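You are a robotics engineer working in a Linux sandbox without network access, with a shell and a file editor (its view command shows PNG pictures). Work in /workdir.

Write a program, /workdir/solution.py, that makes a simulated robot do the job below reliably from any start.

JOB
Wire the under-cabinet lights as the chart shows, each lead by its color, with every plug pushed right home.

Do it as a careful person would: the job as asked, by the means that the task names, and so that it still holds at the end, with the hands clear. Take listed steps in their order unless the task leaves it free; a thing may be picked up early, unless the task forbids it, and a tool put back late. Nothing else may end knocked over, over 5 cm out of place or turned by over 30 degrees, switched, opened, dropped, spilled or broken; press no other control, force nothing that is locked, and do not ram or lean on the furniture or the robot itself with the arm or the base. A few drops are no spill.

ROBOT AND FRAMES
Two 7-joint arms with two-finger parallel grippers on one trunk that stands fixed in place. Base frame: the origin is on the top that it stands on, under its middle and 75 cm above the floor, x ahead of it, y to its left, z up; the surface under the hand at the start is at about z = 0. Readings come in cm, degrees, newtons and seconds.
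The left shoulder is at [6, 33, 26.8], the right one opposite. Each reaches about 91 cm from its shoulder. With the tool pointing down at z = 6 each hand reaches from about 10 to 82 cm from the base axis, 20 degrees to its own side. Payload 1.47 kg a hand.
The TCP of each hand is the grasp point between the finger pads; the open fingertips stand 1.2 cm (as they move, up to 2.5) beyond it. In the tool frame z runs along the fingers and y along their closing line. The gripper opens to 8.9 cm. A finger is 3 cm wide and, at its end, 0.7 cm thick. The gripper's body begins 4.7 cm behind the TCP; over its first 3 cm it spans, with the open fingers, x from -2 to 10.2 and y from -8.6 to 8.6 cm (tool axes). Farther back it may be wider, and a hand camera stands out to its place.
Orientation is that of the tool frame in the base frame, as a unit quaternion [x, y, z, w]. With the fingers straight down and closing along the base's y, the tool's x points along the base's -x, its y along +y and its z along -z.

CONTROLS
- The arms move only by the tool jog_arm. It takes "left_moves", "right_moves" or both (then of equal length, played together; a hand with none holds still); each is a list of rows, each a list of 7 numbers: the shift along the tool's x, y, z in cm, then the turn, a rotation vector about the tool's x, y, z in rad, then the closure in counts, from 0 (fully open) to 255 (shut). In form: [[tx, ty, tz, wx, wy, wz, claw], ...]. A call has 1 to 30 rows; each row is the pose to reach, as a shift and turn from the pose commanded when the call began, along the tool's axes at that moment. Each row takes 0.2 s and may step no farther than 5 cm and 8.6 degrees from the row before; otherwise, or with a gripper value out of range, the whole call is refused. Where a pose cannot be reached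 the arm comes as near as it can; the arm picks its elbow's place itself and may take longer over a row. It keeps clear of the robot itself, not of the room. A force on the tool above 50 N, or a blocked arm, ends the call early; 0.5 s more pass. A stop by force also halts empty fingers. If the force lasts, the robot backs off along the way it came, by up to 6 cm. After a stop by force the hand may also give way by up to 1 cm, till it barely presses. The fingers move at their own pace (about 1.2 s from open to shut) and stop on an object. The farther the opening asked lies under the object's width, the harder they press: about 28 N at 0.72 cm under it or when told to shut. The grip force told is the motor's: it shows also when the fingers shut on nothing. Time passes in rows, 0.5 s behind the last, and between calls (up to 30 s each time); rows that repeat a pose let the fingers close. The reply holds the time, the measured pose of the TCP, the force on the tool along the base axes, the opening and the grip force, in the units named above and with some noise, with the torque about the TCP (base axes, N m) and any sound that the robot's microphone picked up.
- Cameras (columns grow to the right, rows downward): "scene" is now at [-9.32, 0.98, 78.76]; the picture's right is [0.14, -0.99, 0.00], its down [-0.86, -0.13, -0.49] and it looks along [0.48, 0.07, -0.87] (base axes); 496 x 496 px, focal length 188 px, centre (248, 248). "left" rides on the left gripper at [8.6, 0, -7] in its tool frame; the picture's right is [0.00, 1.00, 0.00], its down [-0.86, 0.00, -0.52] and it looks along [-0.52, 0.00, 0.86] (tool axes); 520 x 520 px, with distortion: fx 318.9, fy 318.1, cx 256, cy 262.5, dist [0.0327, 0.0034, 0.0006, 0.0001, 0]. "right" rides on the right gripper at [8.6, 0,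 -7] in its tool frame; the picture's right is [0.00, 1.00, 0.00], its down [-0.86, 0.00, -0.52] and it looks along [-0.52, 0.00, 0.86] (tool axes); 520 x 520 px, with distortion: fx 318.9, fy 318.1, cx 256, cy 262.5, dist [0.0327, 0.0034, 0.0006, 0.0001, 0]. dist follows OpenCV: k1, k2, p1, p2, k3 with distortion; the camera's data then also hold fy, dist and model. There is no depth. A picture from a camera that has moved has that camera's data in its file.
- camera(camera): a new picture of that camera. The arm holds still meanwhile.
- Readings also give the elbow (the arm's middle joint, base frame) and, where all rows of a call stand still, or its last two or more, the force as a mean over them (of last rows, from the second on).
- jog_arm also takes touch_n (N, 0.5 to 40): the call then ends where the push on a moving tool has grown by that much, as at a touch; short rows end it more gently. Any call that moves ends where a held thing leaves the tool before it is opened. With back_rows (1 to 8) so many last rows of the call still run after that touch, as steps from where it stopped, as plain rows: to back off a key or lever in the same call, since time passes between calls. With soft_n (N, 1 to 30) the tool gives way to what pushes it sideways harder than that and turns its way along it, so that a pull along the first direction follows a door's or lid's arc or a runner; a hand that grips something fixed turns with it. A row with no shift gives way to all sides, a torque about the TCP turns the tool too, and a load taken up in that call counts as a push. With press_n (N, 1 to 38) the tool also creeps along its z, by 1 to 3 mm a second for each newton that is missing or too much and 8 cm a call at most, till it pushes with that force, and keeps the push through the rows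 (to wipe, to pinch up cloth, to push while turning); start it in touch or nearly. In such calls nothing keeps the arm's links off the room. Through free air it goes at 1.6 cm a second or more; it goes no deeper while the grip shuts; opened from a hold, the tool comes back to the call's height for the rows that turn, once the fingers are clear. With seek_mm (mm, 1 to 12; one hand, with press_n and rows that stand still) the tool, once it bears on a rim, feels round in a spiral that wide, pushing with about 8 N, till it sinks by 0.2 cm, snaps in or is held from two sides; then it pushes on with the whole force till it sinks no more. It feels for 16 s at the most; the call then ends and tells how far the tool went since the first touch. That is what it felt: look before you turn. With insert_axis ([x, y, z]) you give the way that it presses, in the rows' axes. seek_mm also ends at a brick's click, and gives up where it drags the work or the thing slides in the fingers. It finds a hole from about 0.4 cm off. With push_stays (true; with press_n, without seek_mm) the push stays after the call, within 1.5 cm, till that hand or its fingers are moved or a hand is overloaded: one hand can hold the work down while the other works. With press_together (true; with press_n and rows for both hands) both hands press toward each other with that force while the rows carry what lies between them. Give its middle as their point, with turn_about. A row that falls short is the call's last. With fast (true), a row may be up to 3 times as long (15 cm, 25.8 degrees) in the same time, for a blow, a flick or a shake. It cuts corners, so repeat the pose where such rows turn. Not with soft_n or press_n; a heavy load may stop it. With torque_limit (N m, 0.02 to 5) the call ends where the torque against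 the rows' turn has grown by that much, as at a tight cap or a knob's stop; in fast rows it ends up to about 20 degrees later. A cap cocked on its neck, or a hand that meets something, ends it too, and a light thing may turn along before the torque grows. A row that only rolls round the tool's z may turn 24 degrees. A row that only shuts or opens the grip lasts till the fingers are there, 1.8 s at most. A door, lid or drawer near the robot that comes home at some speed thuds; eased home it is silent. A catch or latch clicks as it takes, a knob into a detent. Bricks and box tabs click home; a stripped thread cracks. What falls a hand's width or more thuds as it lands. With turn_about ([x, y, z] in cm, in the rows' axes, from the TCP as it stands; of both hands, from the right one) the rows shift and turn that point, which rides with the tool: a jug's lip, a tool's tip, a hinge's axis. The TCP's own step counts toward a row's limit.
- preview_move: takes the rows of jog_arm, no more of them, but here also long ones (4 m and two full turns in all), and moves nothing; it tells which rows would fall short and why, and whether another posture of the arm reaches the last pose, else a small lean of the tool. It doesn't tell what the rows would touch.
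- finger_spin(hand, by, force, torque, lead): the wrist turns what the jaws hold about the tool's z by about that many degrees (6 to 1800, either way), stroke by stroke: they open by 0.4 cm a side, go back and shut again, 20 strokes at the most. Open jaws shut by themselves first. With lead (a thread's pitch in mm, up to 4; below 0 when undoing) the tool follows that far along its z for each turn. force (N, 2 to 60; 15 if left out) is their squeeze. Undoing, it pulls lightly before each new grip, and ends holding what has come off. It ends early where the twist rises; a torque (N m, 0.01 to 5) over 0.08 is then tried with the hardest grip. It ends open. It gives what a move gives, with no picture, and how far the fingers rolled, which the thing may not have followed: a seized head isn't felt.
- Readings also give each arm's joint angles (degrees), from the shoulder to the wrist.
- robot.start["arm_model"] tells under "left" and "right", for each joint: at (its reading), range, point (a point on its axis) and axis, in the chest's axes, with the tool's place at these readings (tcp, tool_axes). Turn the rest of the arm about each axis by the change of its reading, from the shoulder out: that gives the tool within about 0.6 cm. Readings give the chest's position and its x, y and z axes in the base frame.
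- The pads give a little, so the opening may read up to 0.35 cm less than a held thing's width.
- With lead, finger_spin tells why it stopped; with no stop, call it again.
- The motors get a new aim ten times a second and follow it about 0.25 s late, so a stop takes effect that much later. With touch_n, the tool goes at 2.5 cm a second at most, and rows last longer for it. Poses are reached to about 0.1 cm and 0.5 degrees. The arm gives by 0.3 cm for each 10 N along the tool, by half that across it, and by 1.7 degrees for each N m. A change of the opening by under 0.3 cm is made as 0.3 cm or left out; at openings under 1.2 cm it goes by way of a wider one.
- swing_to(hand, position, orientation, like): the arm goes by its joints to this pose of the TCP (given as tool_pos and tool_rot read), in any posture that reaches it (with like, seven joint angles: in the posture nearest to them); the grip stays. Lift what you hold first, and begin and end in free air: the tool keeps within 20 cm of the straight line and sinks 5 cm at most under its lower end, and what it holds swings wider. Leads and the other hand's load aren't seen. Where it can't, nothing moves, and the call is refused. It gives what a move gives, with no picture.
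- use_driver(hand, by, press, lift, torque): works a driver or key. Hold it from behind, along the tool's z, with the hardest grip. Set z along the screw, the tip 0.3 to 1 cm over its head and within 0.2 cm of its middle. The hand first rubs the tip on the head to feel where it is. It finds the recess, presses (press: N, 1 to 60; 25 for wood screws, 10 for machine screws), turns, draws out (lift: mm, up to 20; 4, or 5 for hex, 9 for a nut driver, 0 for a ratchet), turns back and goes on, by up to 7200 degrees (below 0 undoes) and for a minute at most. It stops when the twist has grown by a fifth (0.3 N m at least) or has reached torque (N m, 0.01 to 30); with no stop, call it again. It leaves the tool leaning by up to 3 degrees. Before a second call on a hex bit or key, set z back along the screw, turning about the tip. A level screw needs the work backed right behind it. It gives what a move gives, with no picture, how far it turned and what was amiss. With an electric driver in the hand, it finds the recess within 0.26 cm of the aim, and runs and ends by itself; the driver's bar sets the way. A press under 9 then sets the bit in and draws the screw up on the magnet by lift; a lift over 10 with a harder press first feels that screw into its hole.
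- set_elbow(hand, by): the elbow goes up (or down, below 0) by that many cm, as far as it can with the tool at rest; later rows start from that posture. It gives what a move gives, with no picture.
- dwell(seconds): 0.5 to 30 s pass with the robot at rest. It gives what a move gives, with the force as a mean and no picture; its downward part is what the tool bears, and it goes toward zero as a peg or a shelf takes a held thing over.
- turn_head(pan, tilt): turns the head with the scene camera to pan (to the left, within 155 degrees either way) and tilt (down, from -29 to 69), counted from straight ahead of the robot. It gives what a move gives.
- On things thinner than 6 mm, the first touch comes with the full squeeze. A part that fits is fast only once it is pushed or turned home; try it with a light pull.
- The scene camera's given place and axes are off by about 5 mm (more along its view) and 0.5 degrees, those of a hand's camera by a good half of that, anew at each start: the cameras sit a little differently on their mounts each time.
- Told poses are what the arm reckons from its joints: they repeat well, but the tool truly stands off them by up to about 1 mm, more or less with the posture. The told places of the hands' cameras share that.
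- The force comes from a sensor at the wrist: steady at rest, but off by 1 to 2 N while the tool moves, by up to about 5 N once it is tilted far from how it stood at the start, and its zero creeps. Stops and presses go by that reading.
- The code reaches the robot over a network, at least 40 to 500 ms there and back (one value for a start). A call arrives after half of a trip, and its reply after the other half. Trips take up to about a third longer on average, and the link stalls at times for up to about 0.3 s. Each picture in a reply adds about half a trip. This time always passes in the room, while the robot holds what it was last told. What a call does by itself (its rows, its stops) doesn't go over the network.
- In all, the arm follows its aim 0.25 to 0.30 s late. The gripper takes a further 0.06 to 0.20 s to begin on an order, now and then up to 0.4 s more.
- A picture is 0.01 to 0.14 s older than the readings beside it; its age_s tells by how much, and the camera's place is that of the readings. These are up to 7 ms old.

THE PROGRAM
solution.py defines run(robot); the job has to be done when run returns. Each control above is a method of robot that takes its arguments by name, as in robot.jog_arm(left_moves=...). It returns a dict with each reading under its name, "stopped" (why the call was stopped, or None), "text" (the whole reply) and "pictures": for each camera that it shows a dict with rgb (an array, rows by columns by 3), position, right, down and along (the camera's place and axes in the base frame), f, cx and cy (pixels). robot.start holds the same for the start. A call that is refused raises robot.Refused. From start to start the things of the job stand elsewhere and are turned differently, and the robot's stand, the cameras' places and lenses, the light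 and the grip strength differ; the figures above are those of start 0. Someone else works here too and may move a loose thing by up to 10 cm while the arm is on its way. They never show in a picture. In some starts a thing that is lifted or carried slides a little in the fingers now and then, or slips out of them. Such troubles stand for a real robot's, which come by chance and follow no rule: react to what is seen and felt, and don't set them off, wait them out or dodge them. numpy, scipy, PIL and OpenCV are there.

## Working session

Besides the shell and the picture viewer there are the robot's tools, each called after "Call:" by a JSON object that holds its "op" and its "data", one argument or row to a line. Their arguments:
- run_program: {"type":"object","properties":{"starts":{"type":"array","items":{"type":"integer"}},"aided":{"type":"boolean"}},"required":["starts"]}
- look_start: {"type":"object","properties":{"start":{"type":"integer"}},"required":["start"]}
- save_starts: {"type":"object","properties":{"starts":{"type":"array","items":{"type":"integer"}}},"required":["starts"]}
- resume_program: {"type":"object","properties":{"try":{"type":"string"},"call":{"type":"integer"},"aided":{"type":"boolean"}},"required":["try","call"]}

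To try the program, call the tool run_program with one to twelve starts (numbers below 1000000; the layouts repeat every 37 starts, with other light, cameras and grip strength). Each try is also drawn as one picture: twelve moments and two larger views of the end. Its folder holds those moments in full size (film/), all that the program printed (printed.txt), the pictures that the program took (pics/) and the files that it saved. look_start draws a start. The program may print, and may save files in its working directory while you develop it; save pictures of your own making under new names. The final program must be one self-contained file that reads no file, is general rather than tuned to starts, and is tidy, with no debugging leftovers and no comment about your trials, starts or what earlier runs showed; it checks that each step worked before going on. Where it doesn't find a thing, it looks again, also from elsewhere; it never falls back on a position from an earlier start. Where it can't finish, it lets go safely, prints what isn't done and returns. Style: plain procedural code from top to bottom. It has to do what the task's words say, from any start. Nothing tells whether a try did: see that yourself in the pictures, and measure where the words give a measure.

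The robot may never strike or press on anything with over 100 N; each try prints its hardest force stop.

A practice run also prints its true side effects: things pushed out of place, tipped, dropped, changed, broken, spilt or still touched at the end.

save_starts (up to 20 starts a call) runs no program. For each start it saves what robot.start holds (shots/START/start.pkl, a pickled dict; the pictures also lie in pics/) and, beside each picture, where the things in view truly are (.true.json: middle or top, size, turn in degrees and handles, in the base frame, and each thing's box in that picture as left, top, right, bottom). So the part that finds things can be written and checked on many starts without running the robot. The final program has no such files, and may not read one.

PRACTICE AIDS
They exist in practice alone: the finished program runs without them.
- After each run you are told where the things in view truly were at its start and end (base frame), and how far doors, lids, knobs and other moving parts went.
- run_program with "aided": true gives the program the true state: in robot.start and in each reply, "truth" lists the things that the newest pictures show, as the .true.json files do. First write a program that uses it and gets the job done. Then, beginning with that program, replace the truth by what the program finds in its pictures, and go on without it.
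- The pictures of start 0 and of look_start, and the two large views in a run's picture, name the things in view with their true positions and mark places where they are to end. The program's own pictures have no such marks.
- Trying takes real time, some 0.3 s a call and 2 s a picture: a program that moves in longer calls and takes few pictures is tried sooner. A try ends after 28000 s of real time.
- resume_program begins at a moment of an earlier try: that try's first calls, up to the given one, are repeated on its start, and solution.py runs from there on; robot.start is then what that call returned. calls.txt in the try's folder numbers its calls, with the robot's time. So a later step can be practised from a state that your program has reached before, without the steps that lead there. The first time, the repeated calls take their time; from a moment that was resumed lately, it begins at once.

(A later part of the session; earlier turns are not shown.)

```bash
cd /workdir && cat src/60_plan.py src/70_act.py
```

```text
# ---------------------------------------------------------------- grips

def reaches(hand, position, yaw):
    """Whether a hand can stand upright at such places, clear of the robot's feet."""
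    radius = span(position - shoulder(hand))
    good = (radius > 25) & (radius < 69) & (np.abs(wrist_turn(hand, position, yaw)) < 160)
    for foot in (shoulder("left"), shoulder("right"), np.zeros(3)):
        good = good & (span(position - foot) > 18) & (span(position + 9 * heading(yaw) - foot) > 16)
    return good


def port_place(job, port, back=0.0):
    """The middle of a plug that is so far short of home in a port."""
    return from_rail(job["rail"], PORT_S[port], -PLUG_SHOULDER - back, PORT_Z)


def port_roll(job, hand, port):
    """How far a hand must roll about the plug to get to a far port."""
    place = port_place(job, port)
    return -1.15 * lean_needed(hand, place) * np.sign(wrist_turn(hand, place, job["rail"]["yaw"]))


def serves(job, hand, port):
    """Whether a hand can push a plug into a port."""
    place, roll = port_place(job, port), abs(port_roll(job, hand, port))
    turn = abs(wrist_turn(hand, place, job["rail"]["yaw"]))
    return span(place - shoulder(hand)) > 25 and turn < 160 and (roll < 3 or roll < 36 and 55 < turn < 125)


def ports_of(job, color):
    """The filled and the empty ports of a color."""
    ports = [port for port, wanted in enumerate(job["wiring"]) if wanted == color]
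    return [port for port in ports if port in job["filled"]], [port for port in ports if port not in job["filled"]]


def has_room(job, plugs, position, yaw, opening):
    """Whether the fingers can come down there past the rail, the plugs in it and the plugs on the table."""
    half = opening / 2
    if in_rail(job["rail"], patch(position, yaw, (-1.55, 1.55), (-half - 2.6, half + 2.6), 0.3), 0.15).any():
        return False
    if in_seated_plugs(job, patch(position, yaw, (-1.55, 1.55), (-half - 2.2, half + 2.2), 0.3), 0.5).any():
        return False
    for plug in plugs:
        axis = plug["position"] + np.linspace(-1.8, 1.8, 7)[:, None] * heading(plug["yaw"]) - position
        ahead, aside = np.abs(axis @ heading(yaw)), np.abs(axis @ heading(yaw + 90))
        if ((ahead < 2.25) & (aside < half + 1.9)).any():
            return False
    return True


def side_grip(job, table, plugs, plug):
    """The grip on a plug's flanks, or None where something is in the way or lies across it."""
    position, yaw, color = plug["position"] - GRIP_BACK * heading(plug["yaw"]), plug["yaw"], plug["color"]
    if not has_room(job, [p for p in plugs if p is not plug], position, yaw, NARROW):
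        return None
    if foreign(table, color, patch(plug["position"], yaw, (-2.0, 1.1), (-0.3, 0.3))) > 0.1:
        return None
    cords = sum(lookup(table, image, patch(position, yaw, (-1.6, 1.6), aside)).sum()
                for image in table["maps"] for aside in ((-2.1, -0.8), (0.8, 2.1)))
    return {"kind": "side", "plug": plug, "position": position, "yaw": yaw, "opening": NARROW, "slack": 0.0,
            "height": OVER_CORDS if 0.01 * cords > 0.15 else ON_TABLE, "widths": PLUG_WIDTHS}


def end_grip(job, plugs, plug):
    """The grip on both ends of a plug that lies along the rail, or None."""
    s, t, _ = to_rail(job["rail"], plug["position"])
    position, yaw = from_rail(job["rail"], s, min(t, -1.8), PLUG_RADIUS), job["rail"]["yaw"]
    if abs(np.sin(np.radians(plug["yaw"] - yaw))) < 0.8:
        return None
    if not has_room(job, [p for p in plugs if p is not plug], position, yaw, WIDE):
        return None
    return {"kind": "ends", "plug": plug, "position": position, "yaw": yaw, "opening": WIDE, "slack": 0.0,
            "height": ON_TABLE, "widths": (0.9, 5.2)}


def cord_grips(job, table, plugs, plug):
    """Grips on a plug's cord, wherever that lies by itself."""
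    grips = []
    for length, (position, yaw) in enumerate(trace_cord(table, plug, 22), 1):
        crowded = foreign(table, plug["color"], patch(position, yaw, (-1.8, 1.8), (-1.9, 1.9))) > 0.15
        if length >= 3 and not crowded and has_room(job, plugs, position, yaw, NARROW):
            grips += [{"kind": "cord", "plug": plug, "position": position, "yaw": yaw + turn, "opening": NARROW,
                       "slack": length + PLUG_HALF, "height": ON_TABLE, "widths": (0.05, 0.7)} for turn in (0, 180)]
    return grips


def seated_grip(job, port):
    """The grip on a plug in its port."""
    plug = {"color": job["wiring"][port], "position": port_place(job, port), "yaw": job["rail"]["yaw"]}
    return {"kind": "seated", "plug": plug, "position": port_place(job, port, GRIP_BACK), "yaw": plug["yaw"],
            "opening": NARROW, "slack": 0.0, "height": ON_TABLE, "widths": PLUG_WIDTHS}


# ---------------------------------------------------------------- choosing the next step

def finishing_cost(job, hand, position, yaw, first, second):
    """The cost of taking a lead's last plug from such places to its port; bending the cord to a plain U is best."""
    place, facing = port_place(job, second), job["rail"]["yaw"]
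    turn = wound(hand, place, facing) - wound(hand, position, yaw)
    plain = 180 * np.sign(second - first) - wrap(yaw - facing - 180)
    cost = 0.003 * np.abs(turn) + 1.0 * (np.abs(turn - plain) > 180) + 0.01 * span(place - shoulder(hand))
    return np.where(reaches(hand, position, yaw) & serves(job, hand, second), cost, np.inf)


def on_table(rail, points):
    """Whether points lie in the stretch before the rail where leads may be put down."""
    s, t, _ = to_rail(rail, points)
    return (np.abs(s) < 46) & (t > -33) & (np.abs(points[..., 1]) < 50)


def best_landing(job, table, hand, first, second):
    """Where a lead's far end should come to lie while its near end goes into the first port, as (cost, place)."""
    rail = job["rail"]
    fan = np.arange(-81.0, 82.0, 3.0)[None]
    spots = at_height(port_place(job, first), PLUG_RADIUS) + LAID_OUT * heading(rail["yaw"] + 180 + fan)
    yaws = rail["yaw"] + 180 + 1.4 * fan
    finishing = [np.min([finishing_cost(job, taker, spots + shift, yaws + turn, first, second) for taker in SIDE], 0)
                 for shift, turn in zip(2.5 * heading(np.arange(0, 360, 90)), (20, -20, -20, 20))]
    radius = span(spots - shoulder(hand))
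    cost = np.minimum(finishing, 8).mean(0) + 40 * lookup(table, table["clutter"][job["wiring"][first]], spots)
    cost += 0.4 * np.clip(to_rail(rail, spots)[1] + 12, 0, None) + 0.03 * np.clip(radius - 48, 0, None)
    cost[~on_table(rail, spots) | (radius < 22) | (radius > 66)] = np.inf
    return cost.min(), spots[0, cost.argmin()]


def better_place(job, table, plugs, hand, grip):
    """Where to take a grip so that its plug comes to lie in the open, as (cost, place)."""
    plug, rail = grip["plug"], job["rail"]
    filled, empty = ports_of(job, plug["color"])
    places = from_rail(rail, *np.meshgrid(np.arange(-44.0, 44.0), np.arange(-31.0, -6.0)), PLUG_RADIUS)
    behind = plug["position"] - places
    yaws = bearing(behind) if grip["slack"] else np.full(places.shape[:2], plug["yaw"])
    spots = places + np.minimum(grip["slack"], span(behind))[..., None] * heading(yaws)
    cost = 0.03 * span(behind) + 20 * lookup(table, table["clutter"][plug["color"]], spots)
    cost += 0.4 * np.clip(to_rail(rail, spots)[1] + 10, 0, None) + 0.6 * np.clip(5 - span(spots - plug["position"]), 0, None)
    for neighbour in plugs:
        if neighbour is not plug:
            cost += 0.6 * np.clip(6.5 - span(spots - neighbour["position"]), 0, None)
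    usable = [np.all([reaches(taker, spots + shift, yaws) for shift in 2 * heading(np.arange(0, 360, 90))], 0)
              for taker in SIDE for port in empty if serves(job, taker, port)]
    cost += 4 * ~np.any(usable, 0)
    for port in filled:
        cost[span(places - port_place(job, port)) > CORD_LENGTH - grip["slack"] - 1] = np.inf
    cost[~reaches(hand, places, grip["yaw"]) | ~on_table(rail, places)] = np.inf
    return cost.min(), places[np.unravel_index(cost.argmin(), cost.shape)]


def plugging_steps(job, table, grip):
    """The ways to put a plug into a port straight from where it lies, each with its cost."""
    filled, empty = ports_of(job, grip["plug"]["color"])
    steps = []
    for hand in SIDE:
        for port in empty:
            if reaches(hand, grip["position"], grip["yaw"]) and serves(job, hand, port):
                if filled:
                    step = {"cost": float(finishing_cost(job, hand, grip["position"], grip["yaw"], filled[0], port))}
                else:
                    cost, landing = best_landing(job, table, hand, port, sum(empty) - port)
                    cost += 0.01 * (span(grip["position"] - shoulder(hand)) + span(port_place(job, port) - shoulder(hand)))
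                    step = {"cost": 0.5 * cost, "landing": landing}
                steps.append(dict(grip, **step, hand=hand, port=port))
                steps[-1]["cost"] += 2.0 * (grip["height"] == OVER_CORDS)
    return [step for step in steps if np.isfinite(step["cost"])]


def shifting_steps(job, table, plugs, grips):
    """The ways to bring a plug out into the open, each with its cost."""
    steps = []
    for hand in SIDE:
        for grip in [g for g in grips if g and reaches(hand, g["position"], g["yaw"])][:8]:
            cost = better_place(job, table, plugs, hand, grip)[0]
            cost += 0.1 * grip["slack"] + 0.003 * abs(wrist_turn(hand, grip["position"], grip["yaw"]))
            steps.append(dict(grip, hand=hand, cost=1.5 + cost + 0.01 * span(grip["position"] - shoulder(hand))))
    return steps


def replugging_steps(job, table, color):
    """The ways to pull a begun lead out again and lay its far end out anew."""
    filled, empty = ports_of(job, color)
    steps = []
    for hand in SIDE:
        if filled and serves(job, hand, filled[0]):
            cost, landing = best_landing(job, table, hand, filled[0], empty[0])
            steps.append(dict(seated_grip(job, filled[0]), hand=hand, port=filled[0], landing=landing, cost=6 + 0.5 * cost))
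    return steps


def setbacks(job, step):
    """How often much the same step has been tried before, and how often that lead has been shifted in vain."""
    count = 0.0
    for tried in job["tried"]:
        if tried["plug"]["color"] == step["plug"]["color"]:
            count += 0.4 * ("port" not in tried and "port" not in step)
            if tried["kind"] == step["kind"] and span(tried["position"] - step["position"]) < 2.0:
                same = ("port" in tried) == ("port" in step)
                count += 1.5 if "blocked" in tried else same * (1.0 if tried["hand"] == step["hand"] else 0.4)
    return count


def lead_steps(job, table, plugs, color):
    """The steps that would bring one lead on. Leads cornered at the rail come first, then begun ones, then the nearest to the rail."""
    ends = [(plug, side_grip(job, table, plugs, plug)) for plug in plugs if plug["color"] == color]
    steps = [step for _, side in ends if side for step in plugging_steps(job, table, side)]
    depth = np.average(-to_rail(job["rail"], table["points"])[1], weights=table["maps"][color] + 1e-6)
    rank = 0 if ports_of(job, color)[0] else -5 if depth < 8 and not steps else 10 + 0.5 * depth
    if job["tried"] and job["tried"][-1]["plug"]["color"] == color and rank > 0:
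        rank -= 3
    if all(setbacks(job, step) for step in steps):
        for plug, side in ends:
            whole = side or (end_grip(job, plugs, plug) if in_rail(job["rail"], plug["position"], 5.0) else None)
            steps += shifting_steps(job, table, plugs, [whole] + cord_grips(job, table, plugs, plug))
        steps += replugging_steps(job, table, color)
    return [dict(step, cost=step["cost"] + rank + 3 * setbacks(job, step)) for step in steps
            if np.isfinite(step["cost"]) and setbacks(job, step) < 4]


def choose_step(job, table, plugs):
    """The cheapest step, with the place for putting its plug down and the highest grip that will do for plugging."""
    table["clutter"] = [clutter(table, color) for color in range(len(COLORS))]
    steps = [step for color in range(len(COLORS)) if ports_of(job, color)[1] for step in lead_steps(job, table, plugs, color)]
    if not steps:
        return None
    step = min(steps, key=lambda step: step["cost"])
    stubborn = sum(tried["plug"]["color"] == step["plug"]["color"] for tried in job["tried"]) > 4
    return dict(step, place=better_place(job, table, plugs, step["hand"], step)[1],
                highest=(OVER_CORDS if stubborn else ON_TABLE) + 0.22)


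# ---------------------------------------------------------------- handling a plug

def look_closer(job, step):
    """Hover over a step's grip and work it out anew from a close picture; None if it is no longer there."""
    hand, plug = step["hand"], step["plug"]
    job["opening"][hand] = step["opening"]
    s, t, _ = to_rail(job["rail"], step["position"])
    beyond = to_rail(job["rail"], step["position"] + CAMERA_PLACE[0] * heading(step["yaw"]))[1] - max(t, -4.0)
    over = step["position"] - max(beyond, 0.0) * heading(job["rail"]["yaw"])
    if not move(job, hand, at_height(over, HOVER + 0.5), (step["yaw"], 0, 0), hold=2):
        return None
    table = map_table(job, [look(job, hand)], (s - 7, s + 7), (t - 7, t + 7), 0.05)
    if step["kind"] == "cord":
        across = patch(step["position"], step["yaw"], (-1.2, 1.2), (-0.9, 0.9))
        weights = lookup(table, table["maps"][plug["color"]], across)
        if 0.01 * weights.sum() < 0.5:
            return None
        return dict(step, position=(across * weights[..., None]).sum((0, 1)) / weights.sum())
    plugs = [p for color in range(len(COLORS)) for p in find_plugs(table, color)]
    for seen in plugs:
        if seen["color"] == plug["color"] and span(seen["position"] - plug["position"]) < 2.0:
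            if abs(wrap(seen["yaw"] - plug["yaw"])) < 25:
                return side_grip(job, table, plugs, seen) if step["kind"] == "side" else end_grip(job, plugs, seen)
    return None


def holds(job, hand, widths=PLUG_WIDTHS):
    return widths[0] < job["reading"][hand + "_grip_width"] < widths[1]


def take(job, hand, grip):
    """Come down on a grip by touch and shut the jaws. Tells whether they hold what they should."""
    position, angles = grip["position"], (grip["yaw"], 0, 0)
    if not (move(job, hand, at_height(position, 9.0), angles)
            and move(job, hand, at_height(position, 4.5), angles, step=1.5, touch_n=6, within=0.3)):
        return False
    if not move(job, hand, at_height(position, grip["height"]), angles, step=0.3, touch_n=3.5):
        if pose_of(job, hand)[0][2] > OVER_CORDS + 0.15:
            return False
    jaws(job, hand, SHUT)
    grip["height"] = pose_of(job, hand)[0][2]
    return holds(job, hand, grip["widths"])


def let_go(job, hand, opening=NARROW):
    """Open the jaws a little and draw the fingers back."""
    if job["opening"][hand] == SHUT:
        jaws(job, hand, opening)
    position, angles = pose_of(job, hand)
    if position[2] < HOVER - 1:
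        slide(job, hand, (position[2] - HOVER) * tool_axes(angles * [1, 0, 1])[:, 2])


def put_down(job, step, grip):
    """Take what is held to the step's open place, above the loops of plugged leads, lower it onto the table and let go."""
    hand, angles = step["hand"], (grip["yaw"], 0, 0)
    z = HOVER - 3 if job["filled"] else grip["height"] + 2
    if holds(job, hand, grip["widths"]) and rise(job, hand, z, touch_n=8):
        move(job, hand, at_height(step["place"], z), angles, touch_n=7)
    if holds(job, hand, grip["widths"]):
        slide(job, hand, (grip["height"] + 0.1 - pose_of(job, hand)[0][2]) * UP, step=0.6, touch_n=4)
    let_go(job, hand, grip["opening"])


def port_pose(job, hand, port, back, middle=IN_HAND, pitch=0.0):
    """The pose that has a plug, which sits so in the hand, level and so far short of home in a port."""
    angles = job["rail"]["yaw"], -np.clip(pitch, -22, 22), port_roll(job, hand, port)
    return port_place(job, port, back) - tool_axes(angles) @ middle, angles


def over_port(job, hand, port, back):
    position, angles = port_pose(job, hand, port, back)
    return position + (position[2] - HOVER) * tool_axes(angles)[:, 2], angles


def take_seated(job, hand, port):
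    """Grip the plug that sticks in a port. Tells whether the jaws hold it."""
    job["opening"][hand] = NARROW
    if (move(job, hand, *over_port(job, hand, port, 0.2)) and move(job, hand, *over_port(job, hand, port, 0.2), within=0.3)
            and move(job, hand, *port_pose(job, hand, port, 0.2), step=0.6, touch_n=5)):
        jaws(job, hand, SHUT)
        if holds(job, hand):
            return True
        job["plugged"].discard(port)
    return False


def lay_out(job, hand, landing):
    """Lift a lead till it hangs free, and let its far end down onto the landing."""
    rail, (position, angles) = job["rail"], pose_of(job, hand)
    s, t, _ = to_rail(rail, position)
    top = from_rail(rail, s, min(t, -10.0), HANGING)
    top = top + max(span(top - shoulder(hand)) - 62, 0) * heading(bearing(shoulder(hand) - top))
    above = landing + 4.0 * heading(rail["yaw"])
    return (rise(job, hand, HOVER - 3, touch_n=6) and holds(job, hand)
            and move(job, hand, *in_air(hand, top, angles[0]), touch_n=6, within=4) and holds(job, hand)
            and move(job, hand, *in_air(hand, at_height(above, HANGING), rail["yaw"]), step=2.0, hold=4, within=4)
            and move(job, hand, *in_air(hand, at_height(above, HANGING - 7), rail["yaw"]), step=1.0, within=4) and holds(job, hand))


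def shove(job, hand):
    """Push the held plug on into its port till it bottoms."""
    slide(job, hand, 2.8 * heading(job["rail"]["yaw"]), step=0.1, touch_n=22)


def push_home(job, hand, port, middle, pitch):
    """Set the plug's tip to the port, feel it into the hole and push. Tells whether it snapped in."""
    home = port_pose(job, hand, port, 0.0, middle, pitch)
    inward = heading(job["rail"]["yaw"])
    move(job, hand, home[0] - 1.7 * inward, home[1], step=1.0)
    move(job, hand, home[0] - 0.3 * inward, home[1], step=0.3, touch_n=5)
    if holds(job, hand) and "snap" not in job["reading"]["text"]:
        slide(job, hand, 0.0, hold=9, press_n=22, seek_mm=5, insert_axis=(inward @ tool_axes(home[1])).tolist())
    if holds(job, hand) and "snap" not in job["reading"]["text"] and (home[0] - pose_of(job, hand)[0]) @ inward < 0.6:
        shove(job, hand)
    return "snap" in job["reading"]["text"]


def insert(job, hand, port, grip):
    """Carry the plug to its port, see how it sits in the fingers, and push it home. Tells whether it snapped in."""
    middle = np.array([GRIP_BACK, 0.0, grip["height"] - PLUG_RADIUS])
    for _ in range(2):
        if not (rise(job, hand, HOVER - 3, touch_n=6) and holds(job, hand)
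                and move(job, hand, *over_port(job, hand, port, 2.8), touch_n=7) and holds(job, hand)):
            return False
        pictures = [look(job, hand)]
        if move(job, hand, *port_pose(job, hand, port, 2.8, middle), step=1.0, touch_n=6):
            pictures.append(look(job, hand))
            if push_home(job, hand, port, *plug_in_hand(pictures, job["errors"][hand], middle)):
                return True
            if not holds(job, hand):
                job["plugged"].add(port)
                return False
            slide(job, hand, -2.8 * heading(job["rail"]["yaw"]), step=0.5)
    return False


def do_step(job, step):
    """Take a plug, then put it into its port or, failing that, down in the open."""
    hand, port = step["hand"], step.get("port")
    job["tried"].append(step)
    park(job, other(hand))
    if step["kind"] == "seated":
        grip, held = step, take_seated(job, hand, port)
        if held:
            job["plugged"].discard(port)
            slide(job, hand, -3.0 * heading(job["rail"]["yaw"]), step=0.5, touch_n=25)
    else:
        grip = look_closer(job, step)
        held = grip is not None and take(job, hand, grip)
    if not held:
        step["blocked"] = True
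        let_go(job, hand, step["opening"])
    elif (port is not None and grip["height"] < step["highest"]
          and ("landing" not in step or lay_out(job, hand, step["landing"])) and insert(job, hand, port, grip)):
        job["plugged"].add(port)
        let_go(job, hand)
    else:
        put_down(job, step, grip)
```

```bash
cd /workdir && cat src/80_main.py dev/debug.py
```

```text
# ---------------------------------------------------------------- the job

def study_rail(job):
    """Each hand in turn looks at the ports from several sides. Tells whether that has fixed the rail's place."""
    rail, views = job["rail"], {hand: [] for hand in SIDE}
    for hand in SIDE:
        park(job, other(hand))
        s = min(range(-24, 25), key=lambda s: abs(span(from_rail(rail, s, -8.0) - shoulder(hand)) - 46))
        for ds, turn, pitch, distance, below in [(-10, 15, -35, 19, 10), (0, 45, -30, 20, 10), (0, 0, 0, 17, -5),
                                                 (0, -20, -30, 20, 10), (8, 0, -20, 26, 10)]:
            position, angles = viewing_pose(from_rail(rail, s + ds * SIDE[hand], 0.0, PORT_Z),
                                            (rail["yaw"] + 180 + turn * SIDE[hand], pitch, 0), distance, below)
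            if abs(wrist_turn(hand, position, angles[0])) < 168 and move(job, hand, position, angles, hold=2):
                views[hand].append(look(job, hand))
        views[hand].append(look_at_chart(job, hand, 36))
    job["charts"] = {hand: views[hand][-1] for hand in SIDE}
    job["rail"], job["errors"], agreed = fit_rail(views, rail)
    return min(agreed.values()) >= 10


def look_at_chart(job, hand, distance):
    rail = job["rail"]
    move(job, hand, *viewing_pose(from_rail(rail, 0.0, 20.0, 16.0), (rail["yaw"] + 180, -15, 0), distance, 5), hold=1)
    return look(job, hand)


def find_rail(job):
    """Find the rail with the head's camera, looking about if need be, then measure it with the hands' cameras."""
    robot = job["robot"]
    picture = robot.start["pictures"]["scene"]
    for pan in (0, -25, 25, None):
        score, job["rail"] = rail_in_scene(picture)
        if score > 0.45 and study_rail(job):
            return True
        if pan is not None:
            for hand in SIDE:
                rise(job, hand, HANGING - 5)
            job["reading"] = robot.turn_head(pan=pan, tilt=55)
            picture = robot.camera(camera="scene")["pictures"]["scene"]
    return False


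def find_wiring(job):
    """The color that belongs in each port, or None if the chart can't be read from any of several places."""
    for hand, distance in [("left", None), ("right", None), ("right", 31), ("left", 31), ("right", 41), ("left", 41)]:
        if distance:
            park(job, other(hand))
            job["charts"][hand] = look_at_chart(job, hand, distance)
        wiring = read_chart(in_base_frame(job["charts"][hand], job["errors"][hand]), job["rail"])
        if wiring:
            return wiring
    return None


def look_down(job, s, t):
    """A picture of each hand from high over the table, so far to its own side of the rail's middle."""
    rail = job["rail"]
    job["opening"] = {hand: OPEN for hand in SIDE}
    jog(job, {hand: aim(hand, *pointing_at(hand, from_rail(rail, -s * SIDE[hand], t), HIGH, rail["yaw"])) for hand in SIDE}, hold=2)
    pictures = [look(job, hand) for hand in SIDE]
    for hand in SIDE:
        straighten(job, hand)
    return pictures


def survey(job):
    """See which ports are filled, map the table's colors and find the loose plugs; look again if something is amiss."""
    before, pictures, fronts = job["filled"], [], []
    for hand in SIDE:
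        rise(job, hand, HIGH - 6)
    for s, t in [(20.0, -9.0), (34.0, -13.0), (14.0, -11.0)]:
        pictures += look_down(job, s, t)
        fronts += [seated_fronts(job, picture) for picture in pictures[-2:]]
        job["filled"] = {port for port in job["plugged"] if max((seen[port] for seen in fronts if port in seen), default=0) > -1}
        table = map_table(job, pictures, (-55, 55), (-40, 6), 0.1)
        plugs = [plug for color in range(len(COLORS)) for plug in find_plugs(table, color)[:len(ports_of(job, color)[1])]]
        wanted = {color for port, color in enumerate(job["wiring"]) if port not in job["filled"]}
        if wanted == {plug["color"] for plug in plugs} and before & job["plugged"] <= job["filled"]:
            break
    return table, plugs


def proud_plugs(job):
    """The ports whose plugs stand out beyond their neighbours, seen from close above, or are too dark to tell."""
    rail, gaps = job["rail"], {port: [] for port in job["plugged"]}
    for s in (-22.0, -8.0, 9.0, 24.0):
        spot = from_rail(rail, s, -9.3)
        hand = min(SIDE, key=lambda hand: span(spot - shoulder(hand)))
        park(job, other(hand))
        move(job, hand, *pointing_at(hand, spot, HOVER + 3, rail["yaw"]), hold=2)
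        fronts = {port: max(front, -1.0) for port, front in seated_fronts(job, look(job, hand)).items()
                  if COLORS[job["wiring"][port]] != "black"}
        for port, front in fronts.items():
            gaps[port].append(max(np.percentile([*fronts.values()], 75), -0.15) - front)
    return [port for port in sorted(job["filled"]) if np.mean(gaps[port] or 1.0) > 0.08]


def reseat(job, port):
    """Take hold of a plug in its port and push it right home. Tells whether that could be done."""
    hand = min((hand for hand in SIDE if serves(job, hand, port)), key=lambda hand: span(port_place(job, port) - shoulder(hand)))
    park(job, other(hand))
    held = take_seated(job, hand, port)
    if held:
        shove(job, hand)
    let_go(job, hand)
    return held


def wire(job):
    """Plug the leads in one end after the other. Tells which ports are not right in the end."""
    pushed = set()
    for _ in range(60):
        step = choose_step(job, *survey(job))
        if step:
            do_step(job, step)
            pushed = set()
            continue
        proud = [port for port in proud_plugs(job) if port not in pushed]
        job["doubts"] += 1
        if not proud or job["doubts"] > 4:
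            return [port for port in range(len(PORT_S)) if port in proud or port not in job["filled"]]
        pushed |= {port for port in proud if reseat(job, port)}
    return [port for port in range(len(PORT_S)) if port not in job["filled"]]


def run(robot):
    job = {"robot": robot, "reading": robot.start, "opening": {hand: OPEN for hand in SIDE},
           "errors": {hand: np.zeros(9) for hand in SIDE}, "plugged": set(), "filled": set(), "tried": [], "doubts": 0}
    if not find_rail(job):
        print("Not done: the rail with the ports was not found, so no lead is plugged in.")
        return
    job["wiring"] = find_wiring(job)
    if job["wiring"] is None:
        print("Not done: the chart could not be read, so no lead is plugged in.")
        return
    wrong = wire(job)
    for hand in SIDE:
        rise(job, hand, HIGH - 6)
    for port in wrong:
        print(f"Not done: the {COLORS[job['wiring'][port]]} lead is not home in {PORT_NAMES[port]}.")
    if not wrong:
        print("All twelve plugs are home as the chart shows.")


# ======================= development only: logging
import pickle
_L = []; _S = []; _N = {'pic': 0, 'call': 0}; _P = {}
def _log(*a):
    _L.append(' '.join(str(x) for x in a))
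def _r(x, n=2): return np.round(np.asarray(x, float), n).tolist()
class _Robot:
    def __init__(self, robot): self.r = robot; self.start = robot.start; self.Refused = robot.Refused
    def __getattr__(self, name):
        def call(**k):
            _N['call'] += 1
            try: r = getattr(self.r, name)(**k)
            except self.Refused as e:
                _log('  REFUSED', _N['call'], name, e); raise
            if name == 'camera':
                _N['pic'] += 1; _N['truth'] = r.get('truth'); _log('      #', _N['call'], 'picture', _N['pic'], k['camera'])
                if k['camera'] in SIDE: _P[_N['pic']] = _N['r'][k['camera'] + '_tool_pos'], _N['r'][k['camera'] + '_tool_rot']
            elif 'left_tool_pos' in r:
                _N['r'] = r
                for h in SIDE:
                    if h + '_moves' in k or k.get('hand') == h:
                        _log('      #', _N['call'], r['clock'], name[:5], h[0], _r(r[h + '_tool_pos']), 'F', r[h + '_wrist_force'], 'w', r[h + '_grip_width'], 'J', [round(j) for j in r[h + '_joint angles']],
                             {a: b for a, b in k.items() if a in ('touch_n', 'press_n')} or '', (r['stopped'] or '')[:110], [l for l in r['text'].split('\n') if l.startswith('heard') or 'short' in l] or '')
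                for l in r['text'].split('\n'):
                    if l.startswith('heard') and 'press_n' not in k and 'snap' not in l: _log('  HEARD', l[7:], _N['call'])
                if r['stopped'] and 'press_n' not in k and k.get('touch_n', 99) not in (3.5, 4, 5, 22): _log('  STOP', _N['call'], r['stopped'][17:60] if 'as much as' not in r['stopped'] else 'touch')
            return r
        return call
def _wrap(name, before=None, after=None):
    f = globals()[name]
    def g(*a, **k):
        if before: before(*a, **k)
        r = f(*a, **k)
        if after: after(r, *a, **k)
        return r
    globals()[name] = g
def _state(job): return {k: (set(v) if isinstance(v, set) else list(v) if isinstance(v, list) else dict(v) if isinstance(v, dict) else v) for k, v in job.items() if k not in ('robot', 'reading', 'charts')}
def _step(job, step):
    _N['job'] = job; _S.append(('step', _N['pic'], None, step))
    _log('STEP', _N['call'], 'p%d' % _N['pic'], COLORS[step['plug']['color']], step['kind'], step['hand'][0], _r(step['position'][:2], 0), round(step['yaw']), '->', step['port'] if 'port' in step else _r(step['place'][:2], 0), *(['land', _r(step['landing'][:2], 0)] if 'landing' in step else []))
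def _truth(color, near):
    T = [t for t in _N.get('truth') or [] if t['name'] == COLORS[color] + ' plug' and np.linalg.norm(t['centre'] - near) < 4]
    return min(T, key=lambda t: np.linalg.norm(t['centre'] - near), default=None)
def _closer(r, job, step):
    _S.append(('closer', _N['pic'], _state(job), step, r, _N.get('truth')))
    if r is None: _log('  closer NONE', job['reading']['stopped'] or '')
def _held(r, pictures, errors, expected):
    job = _N['job']; step = job['tried'][-1]; p, an = pose_of(job, step['hand']); t = _truth(step['plug']['color'], p)
    _S.append(('held', _N['pic'], errors, expected, r, (p, an), t))
    if abs(r[1]) > 3 or np.abs(r[0] - expected).max() > 0.25 or t and abs(t['tilt'] - 90) > 3:
        _log('  held', _r(r[0][::2] - expected[::2], 1), round(r[1]), *(['true', _r((tool_axes(an).T @ (t['centre'] - p) - expected)[::2], 1), t['tilt'] - 90] if t else []))
def _pressed(r, job, hand, *a, **k):
    _log('  press', 'OK' if r else 'FAILED', *([] if r else [_r(to_rail(job['rail'], pose_of(job, hand)[0])), job['reading'][hand + '_grip_width']]))
def _surveyed(r, job, *a):
    _S.append(('survey', _N['pic'], _state(job), r[1], _N.get('truth'), _N['pic'] - _N['pic0']))
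    last = job['tried'][-1] if job['tried'] else {}
    if 'landing' in last:
        for p in r[1]:
            if p['color'] == last['plug']['color'] and last['port'] in job['filled']: _log('  landed', _r(p['position'][:2] - last['landing'][:2], 0), round(wrap(p['yaw'] - bearing(last['landing'] - port_place(job, last['port'])))))
    if _N['filled'] - job['filled']: _log('  GONE', _N['filled'] - job['filled'])
    if len(r[1]) + len(job['filled']) != 12: _log('  MISSING', _N['pic'])
_wrap('do_step', _step); _wrap('look_closer', None, _closer); _wrap('plug_in_hand', None, _held); _wrap('push_home', None, _pressed); _wrap('shove', lambda job, hand: _N.update(x=pose_of(job, hand)[0]), lambda r, job, hand: _log('  shove', _r((pose_of(job, hand)[0] - _N['x']) @ heading(job['rail']['yaw']))))
_wrap('put_down', lambda job, step, grip: 'port' in step and _log('  down', _r(step['place'][:2], 0)))
_wrap('survey', lambda job: _N.update(pic0=_N['pic'], filled=set(job['filled'])), _surveyed)
_wrap('take', None, lambda r, job, hand, grip: _log('  take', round(grip['height'], 2), job['reading'][hand + '_grip_width'], '' if r else 'FAILED'))
_wrap('take_seated', None, lambda r, job, hand, port: _log('  seated', port, job['reading'][hand + '_grip_width'], '' if r else 'FAILED'))
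_wrap('lay_out', None, lambda r, *a: r or _log('  lay_out FAILED'))
_wrap('seated_fronts', None, lambda r, job, picture: _N.update(fronts=_N.get('fronts', [])[-3:] + [r]))
_wrap('proud_plugs', None, lambda r, job: (_S.append(('proud', _N['pic'], _state(job), _N['fronts'])), _log('STEP', _N['call'], 'p%d' % _N['pic'], 'check', r, [[round(float(max(f[p], -9)) * 100) for p in sorted(f) if p not in (1, 3)] for f in _N['fronts']])))
_wrap('fit_rail', None, lambda r, *a: _log('RAIL', _r(r[0]['origin']), _r(r[0]['yaw']), {h: _r(m, 3) for h, m in r[1].items()}, r[2]))
_run = run
def run(robot):
    try: _run(_Robot(robot))
    finally:
        open('log.txt', 'w').write('\n'.join(_L) + '\n'); pickle.dump(_S, open('states.pkl', 'wb')); pickle.dump(_P, open('tools.pkl', 'wb'))
        print('steps', sum(l.startswith('STEP') for l in _L), 'none', sum('NONE' in l for l in _L), 'failed', sum('FAILED' in l for l in _L))
```

```bash
cd /workdir && cat src/30_rail.py src/35_ports.py src/40_colors.py src/50_table.py; cat dev/sl.sh dev/c.sh; ls runs | tail -20; diff <(cat src/*.py dev/debug.py) solution.py && echo same
```

```text
# ---------------------------------------------------------------- the rail

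def rail_features(rgb):
    logs = np.log(cv2.GaussianBlur(rgb.astype(np.float32), (0, 0), 1) + 8)
    return np.dstack([logs.mean(2), 2 * (logs[..., 0] - logs[..., 2])])


def rail_template(cell):
    s, t = np.meshgrid(np.arange(-40, 40, cell / 2), np.arange(-3, 12, cell / 2))
    image = np.full(s.shape + (3,), (190, 185, 172), np.float32)
    image[(np.abs(s) < RAIL_HALF) & (t > -2.2) & (t < RAIL_DEPTH - 1.5)] = 105, 65, 35
    for first, last, depth, grey in DEVICES:
        if depth < 3:
            image[np.hypot(s - (first + last) / 2, t - 5.2) < 3.2] = 200, 195, 180
        image[(s > first) & (s < last) & (t > -1.2) & (t < depth)] = grey
    return rail_features(cv2.resize(image, None, fx=0.5, fy=0.5, interpolation=cv2.INTER_AREA))


def match_rail(picture, centre, yaws, scope, cell):
    """The best match of the rail's top view near a centre, as (score, rail)."""
    template = rail_template(cell)
    s, t = np.meshgrid(np.arange(-40 - scope, 40 + scope, cell), np.arange(-3 - scope, 12 + scope, cell))
    best = -1.0, None
    for yaw in yaws:
        frame = {"origin": centre, "yaw": yaw}
        view = sample(picture, picture["rgb"], from_rail(frame, s, t, DEVICE_TOP))
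        scores = cv2.matchTemplate(rail_features(view), template, cv2.TM_CCOEFF_NORMED)
        _, score, _, (i, j) = cv2.minMaxLoc(scores)
        if score > best[0]:
            best = score, {"origin": from_rail(frame, i * cell - scope, j * cell - scope), "yaw": yaw}
    return best


def rail_in_scene(picture):
    _, rail = match_rail(picture, np.array([45.0, 0.0, 0.0]), np.arange(-180, 180, 3.0), 36, 0.75)
    return match_rail(picture, rail["origin"], rail["yaw"] + np.arange(-3, 3.1, 0.25), 3, 0.25)



def peak(scores):
    """The highest score and its place as (column, row), to a fraction of a cell."""
    _, best, _, (i, j) = cv2.minMaxLoc(scores[1:-1, 1:-1])
    across, along = scores[j + 1, i:i + 3], scores[j:j + 3, i + 1]
    shifts = [(v[2] - v[0]) / max(4 * v[1] - 2 * v[0] - 2 * v[2], 1e-6) for v in (across, along)]
    return best, np.array([i + 1, j + 1]) + np.clip(shifts, -1, 1)


def find_ports(picture, rail, scope):
    """The ports that show as dark discs within some scope of where they should be, as (number, pixel)."""
    cell = 0.04
    ring = np.hypot(*np.meshgrid(*[np.arange(-20, 21) * cell] * 2))
    template = cv2.GaussianBlur((ring > 0.33).astype(np.float32), (0, 0), 2)
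    offsets = np.arange(-20 - int(scope / cell), 21 + int(scope / cell)) * cell
    grey = np.log(picture["rgb"].astype(np.float32).mean(2) + 8)
    found = []
    for port, s in enumerate(PORT_S):
        pixel = project(picture, from_rail(rail, s, 0.0, PORT_Z))
        if pixel.min() < 25 or (pixel > np.array(grey.shape[::-1]) - 25).any():
            continue
        view = sample(picture, grey, from_rail(rail, s + offsets[None, :], 0.0, PORT_Z + offsets[:, None]))
        score, place = peak(cv2.matchTemplate(view, template, cv2.TM_CCOEFF_NORMED))
        ds, dz = offsets[20] + place * cell
        if score > 0.72:
            found.append((port, project(picture, from_rail(rail, s + ds, 0.0, PORT_Z + dz))))
    return found


def find_fingertips(pictures):
    """The outer corners of the open fingers, which are dark in all of a hand's pictures, as (place, pixel)."""
    cell, camera = 0.03, in_tool_frame(pictures[0], np.zeros(9))
    shade = np.log(np.max([p["rgb"].mean(2) / np.percentile(p["rgb"], 80) for p in pictures], 0) + 0.15).astype(np.float32)
    x, y, z = np.meshgrid(0.0, *[np.arange(-44, 45) * cell] * 2, indexing="xy")
    offsets = np.stack([x, y, z], -1)[:, 0]
    template = cv2.GaussianBlur((offsets[29:-29, 29:-29].max(2) > 0).astype(np.float32), (0, 0), 1.5)
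    found = []
    for mirror in np.array([[1, 1, 1], [1, -1, 1]]):
        view = sample(camera, shade, (FINGER_CORNER + offsets) * mirror)
        score, place = peak(cv2.matchTemplate(view, template, cv2.TM_CCOEFF_NORMED))
        if score > 0.85:
            seen = FINGER_CORNER + np.r_[0.0, (place[::-1] - 29) * cell]
            found.append((FINGER_CORNER * mirror, project(camera, seen * mirror)))
    return found


def fit_rail(views, rail):
    """The rail's place and the errors of each hand that best explain the ports and fingertips in the views.

    A hand's errors are the shift and turn of its camera's mount and the shift of its readings.
    Also tells, for each hand, how many sightings of a port agree with the fit.
    """
    def unpack(x):
        return ({"origin": rail["origin"] + [x[0], x[1], 0.0], "yaw": rail["yaw"] + x[2]},
                {"left": x[3:12], "right": x[12:]})

    def misses(x):
        place, errors = unpack(x)
        ports = [project(in_base_frame(picture, errors[hand]), from_rail(place, PORT_S[port], 0.0, PORT_Z)) - pixel
                 for hand, picture, port, pixel in sightings]
        tips = [10 * (project(in_tool_frame(views[hand][0], errors[hand]), corner) - pixel) for hand, corner, pixel in fingertips]
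        return np.reshape(ports + tips, (-1, 2))

    x = np.zeros(21)
    spread = np.r_[3, 3, 3, np.tile(np.repeat([0.3, 0.006, 0.15], 3), 2)]
    fingertips = [(hand, *found) for hand in views for found in find_fingertips(views[hand])]
    for scope in (1.3, 0.4):
        place, errors = unpack(x)
        sightings = [(hand, picture, port, pixel) for hand in views for picture in views[hand]
                     for port, pixel in find_ports(in_base_frame(picture, errors[hand]), place, scope)]
        x = least_squares(lambda x: np.r_[misses(x).ravel(), 2 * x / spread], x, loss="soft_l1", x_scale=spread).x
    agreed = [sighting[0] for sighting, miss in zip(sightings, misses(x)) if np.hypot(*miss) < 2]
    return (*unpack(x), {hand: agreed.count(hand) for hand in SIDE})


# ---------------------------------------------------------------- colors

def color_maps(rgb):
    """For each pixel, how much it shows of each lead color, from 0 to 1."""
    rgb = cv2.GaussianBlur(rgb.astype(np.float32), (0, 0), 0.6)
    grey = rgb.mean(2)
    tones = rgb / np.median(rgb[grey >= np.median(grey)], axis=0)
    grey = tones.mean(2)
    chroma = (tones - grey[..., None]) / (grey[..., None] + 0.05)
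    known = (TONES - TONES.mean(1, keepdims=True)) / (TONES.mean(1, keepdims=True) + 0.05)
    strengths = np.linalg.norm(known, axis=1)
    along = chroma @ (known.T / strengths)
    strength = np.linalg.norm(chroma, axis=2, keepdims=True)
    fitting = (along >= along.max(2, keepdims=True)) & (along > 0.9 * strength)
    maps = fitting * np.clip((along / strengths - 0.25) / 0.4, 0, 1)
    ground = cv2.morphologyEx(grey, cv2.MORPH_CLOSE, np.ones((41, 41)))
    black = np.clip((0.6 - grey / (ground + 0.01)) / 0.18, 0, 1) * np.clip((0.3 - strength[..., 0]) / 0.1, 0, 1)
    return np.dstack([maps, black]).astype(np.float32)


def read_chart(picture, rail):
    """The color that the chart draws at each port, or None where that is not plain to see.

    The card leans behind the rail, with a row of colored stubs that are spaced like the ports.
    """
    maps = cv2.GaussianBlur(color_maps(picture["rgb"]), (0, 0), 1)
    along = 0.57 * np.r_[PORT_S, (PORT_S[1:] + PORT_S[:-1]) / 2]
    s, t = [grid.reshape(-1, 1) for grid in np.meshgrid(np.arange(-14, 14, 0.15), np.arange(16, 30, 0.25))]
    best, stubs = 0.0, None
    for turn in np.radians(np.arange(-15, 15.1, 1.5)):
        shown = sample(picture, maps, from_rail(rail, s + along * np.cos(turn), t + along * np.sin(turn), 16.1))
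        scores = shown[:, :12].max(2).sum(1) - shown[:, 12:].max(2).sum(1)
        if scores.max() > best:
            best, stubs = scores.max(), shown[scores.argmax(), :12]
    if best < 9 or stubs.max(1).min() < 0.5 or (np.bincount(stubs.argmax(1), minlength=6) != 2).any():
        return None
    return [int(color) for color in stubs.argmax(1)]


# ---------------------------------------------------------------- the leads on the table

def in_rail(rail, points, margin):
    s, t, _ = to_rail(rail, points)
    return (np.abs(s) < RAIL_HALF + margin) & (t > -margin) & (t < RAIL_DEPTH + margin)


def in_seated_plugs(job, points, margin):
    """Whether points lie under or over a plug that sticks in the rail."""
    s, t, _ = to_rail(job["rail"], points)
    inside = np.zeros(s.shape, bool)
    for port in job["filled"]:
        inside |= np.abs(s - PORT_S[port]) < PLUG_RADIUS + margin
    return inside & (t < 0) & (t > -PLUG_HALF - PLUG_SHOULDER - margin)


def in_sight(job, picture, points):
    """Whether a hand's picture shows points on the table, clear of the fingers, the rail and the robot."""
    rays = picture["position"] - points
    seen = in_frame(picture, points) & (rays @ picture["down"] > picture["fingers"] * (rays @ picture["along"]))
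    for hand in SIDE:
        seen &= span(points - shoulder(hand)) > 8.5
    for z in (PLUG_RADIUS, BOARD_TOP, DEVICE_TOP):
        seen &= ~in_rail(job["rail"], points + rays * (z - points[..., 2:]) / rays[..., 2:], 0.1)
    return seen & ~in_seated_plugs(job, points + rays * (PORT_Z - points[..., 2:]) / rays[..., 2:], 0.25)


def map_table(job, pictures, lengthwise, crosswise, cell):
    """The colors on the table over (from, to) in s and in t, each spot from the nearest camera that sees it."""
    points = from_rail(job["rail"], *np.meshgrid(np.arange(*lengthwise, cell), np.arange(*crosswise, cell)), PLUG_RADIUS)
    maps = np.zeros(points.shape[:2] + (len(COLORS),), np.float32)
    nearest = np.full(points.shape[:2], np.inf)
    for picture in pictures:
        distance = span(points - picture["position"])
        better = in_sight(job, picture, points) & (distance < nearest)
        maps[better] = sample(picture, color_maps(picture["rgb"]), points)[better]
        nearest[better] = distance[better]
    return {"rail": job["rail"], "corner": (lengthwise[0], crosswise[0]), "cell": cell, "points": points,
            "seen": np.isfinite(nearest).astype(np.float32), "maps": np.ascontiguousarray(np.moveaxis(maps, 2, 0))}


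def lookup(table, image, points):
    """The values of a map of the table at a grid of points."""
    s, t, _ = to_rail(table["rail"], points)
    places = (np.stack([s, t], -1) - table["corner"]) / table["cell"]
    return cv2.remap(image, places.astype(np.float32), None, cv2.INTER_LINEAR)


def plug_outline():
    """A plug's colored parts from above, on the grid that plug_likeness takes."""
    u, v, _ = np.moveaxis(patch(np.zeros(3), 0.0, (-3.0, 2.3), (-1.1, 1.1)), -1, 0)
    radius = np.interp(u, [-3.0, -PLUG_HALF, PLUG_BACK - 0.05, PLUG_BACK + 0.05, PLUG_SHOULDER - 0.05, PLUG_SHOULDER + 0.05],
                       [0.2, 0.28, 0.45, PLUG_RADIUS, PLUG_RADIUS, -0.1])
    return np.clip((radius - np.abs(v)) / 0.1 + 0.5, 0, 1)


def plug_likeness(table, color, outline, x, y, yaw):
    shown = lookup(table, table["maps"][color], patch(np.array([x, y, PLUG_RADIUS]), yaw, (-3.0, 2.3), (-1.1, 1.1)))
    return 2 * (shown * outline).sum() / (shown.sum() + outline.sum())


def find_plugs(table, color):
    """The plugs of a color that lie on the table, the plainest first."""
    outline, plugs = plug_outline(), []
    thick = cv2.GaussianBlur(table["maps"][color], (0, 0), 0.5 / table["cell"])
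    for _ in range(6):
        if thick.max() < 0.55:
            break
        middle = table["points"][np.unravel_index(thick.argmax(), thick.shape)]
        thick[span(table["points"] - middle) < 1.6] = 0
        yaw = max(range(0, 360, 12), key=lambda yaw: plug_likeness(table, color, outline, *middle[:2], yaw))
        fits = [minimize(lambda x: -plug_likeness(table, color, outline, *x), first, method="Nelder-Mead",
                         options={"initial_simplex": first + np.eye(4, 3) * [0.3, 0.3, 8], "xatol": 0.03, "fatol": 0.001})
                for first in (np.r_[middle[:2], yaw], np.r_[middle[:2], yaw + 180])]
        ways = [{"color": color, "position": at_height(fit.x, PLUG_RADIUS), "yaw": wrap(fit.x[2]), "score": -fit.fun} for fit in fits]
        plug = max(ways, key=lambda way: way["score"] + 0.025 * len(trace_cord(table, way, 4)))
        if plug["score"] > 0.72:
            plugs.append(plug)
    plugs.sort(key=lambda plug: -plug["score"])
    return [plug for i, plug in enumerate(plugs) if all(span(plug["position"] - p["position"]) > 1.1 for p in plugs[:i])]


def foreign(table, color, points):
    """The area of the other colors at a grid of points 0.1 cm apart."""
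    return 0.01 * sum(lookup(table, image, points).sum() for k, image in enumerate(table["maps"]) if k != color)


def trace_cord(table, plug, length):
    """Points of a plug's cord, 1 cm apart from its neck on, each with the cord's direction there."""
    point, yaw = plug["position"] - PLUG_HALF * heading(plug["yaw"]), plug["yaw"] + 180
    turns, trace = np.arange(-36, 37, 3), []
    for _ in range(length):
        rays = point + np.arange(0.3, 2.2, 0.1)[None, :, None] * heading(yaw + turns)[:, None, :]
        scores = lookup(table, table["maps"][plug["color"]], rays).mean(1) - 0.002 * np.abs(turns)
        if scores.max() < 0.2:
            break
        yaw += turns[scores.argmax()]
        point = point + heading(yaw)
        trace.append((point, yaw))
    return trace


def clutter(table, color):
    """A map of how crowded the table is by the leads of the other colors; what is out of sight counts as crowded."""
    others = table["maps"].sum(0) - table["maps"][color] + 0.15 * (1 - table["seen"])
    return cv2.GaussianBlur(others, (0, 0), 2.2 / table["cell"], borderType=cv2.BORDER_REPLICATE)


# ---------------------------------------------------------------- a plug in the hand or in its port

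def plug_in_hand(pictures, errors, expected):
    """The middle of the held plug in the tool frame, and how far its nose is tipped up.

    The rims of its body are fitted to what is dark in all the pictures, which leaves out the cords below.
    """
    camera = in_tool_frame(pictures[0], errors)
    shade = np.max([picture["rgb"].min(2) for picture in pictures], 0).astype(np.float32)
    shade = np.log(cv2.GaussianBlur(shade, (0, 0), 0.7) + 100)
    around = np.radians(np.outer([1, -1], np.r_[np.linspace(35, 90, 7), np.linspace(125, 142, 5)]).ravel())
    along = np.where(np.abs(around) < 2, 1.3, -1.2)
    ahead, deep, pitch = [grid.reshape(-1, 1) for grid in np.meshgrid(
        expected[0] + np.arange(-0.9, 1.6, 0.06), expected[2] + np.arange(-1.1, 0.4, 0.075), np.arange(-24, 30, 1.5))]
    cos, sin = np.cos(np.radians(pitch)), np.sin(np.radians(pitch))
    shades = []
    for offset in (0.04, -0.04):
        u, v, w = along + 0.6 * offset * np.sign(along), (0.58 + offset) * np.sin(around), (0.58 + offset) * np.cos(around)
        shades.append(sample(camera, shade, np.stack(np.broadcast_arrays(ahead + u * cos + w * sin, v, deep - u * sin + w * cos), -1)))
    contrast = (np.clip(shades[0] - shades[1], 0, None) ** 0.6).mean(1, keepdims=True)
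    unlikely = 0.25 * np.hypot(ahead - expected[0], deep - expected[2] + 1.3 * np.abs(sin)) + 0.015 * np.minimum(np.abs(pitch), 4)
    best = (contrast / max(contrast.max(), 1e-6) - unlikely).argmax()
    return np.array([ahead[best, 0], 0.0, deep[best, 0]]), pitch[best, 0]


def seated_fronts(job, picture):
    """For each plugged port in the picture, the t of its plug's shoulder, or minus infinity if no plug shows there."""
    maps, fronts = color_maps(picture["rgb"]), {}
    t, s = np.meshgrid(np.arange(-2.0, 0.8, 0.05), np.arange(-0.9, 0.91, 0.05))
    for port in job["plugged"]:
        points = from_rail(job["rail"], PORT_S[port] + s, t, PORT_Z)
        if in_frame(picture, points).all():
            shown = cv2.blur(sample(picture, maps, points)[..., job["wiring"][port]], (1, 19))
            body = shown[:, :16].mean(1)
            profile = shown[round(np.flatnonzero(body >= 0.9 * body.max()).mean()), 16:] / max(body.max(), 0.01)
            fronts[port] = t[0, 16] + 0.05 * np.minimum.accumulate(np.clip(profile, 0, 1)).sum() if body.max() > 0.45 else -np.inf
    return fronts
#!/bin/bash
# short log: one line per step
for r in "$@"; do echo -n "== $r"
grep -v '^      #' $r/log.txt | grep -v '^RAIL' | awk '/^STEP/{printf "\n%s",$0; next} {printf " |%s",$0}' | sed 's/  */ /g; s/STEP //; s/, /,/g; s/\.0\([],]\)/\1/g; s/-0\([],]\)/0\1/g; s/| take/|T/; s/ *| press OK/ OK/; s/| held/|H/g'; echo; done | sed "s/ land / L/; s/landed/@/; s/ 1\.2[0-9]* / /"
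#!/bin/bash
# calls from..to of a run
awk -v a=$2 -v b=$3 '$1=="#" && $2>=a && $2<=b' runs/$1/log.txt | sed 's/^ *# //; s/jog_a //; s/, /,/g; s/stopped in row/row/; s/([a-z]* hand): //; s/the force on the tool changed by as much as was asked/TOUCH/; s/; the commanded pose[^[]*/ /' | if [ -z "$4" ]; then sed 's/J \[[^]]*\] //'; else cat; fi | cut -c1-210
008_start9
009_start3
010_start0
010_start13
010_start16
010_start25
010_start3
010_start31
010_start8
010_start9
012_start0
013_start0
014_start13
014_start16
014_start20
014_start25
014_start3
014_start31
014_start8
014_start9
same
```

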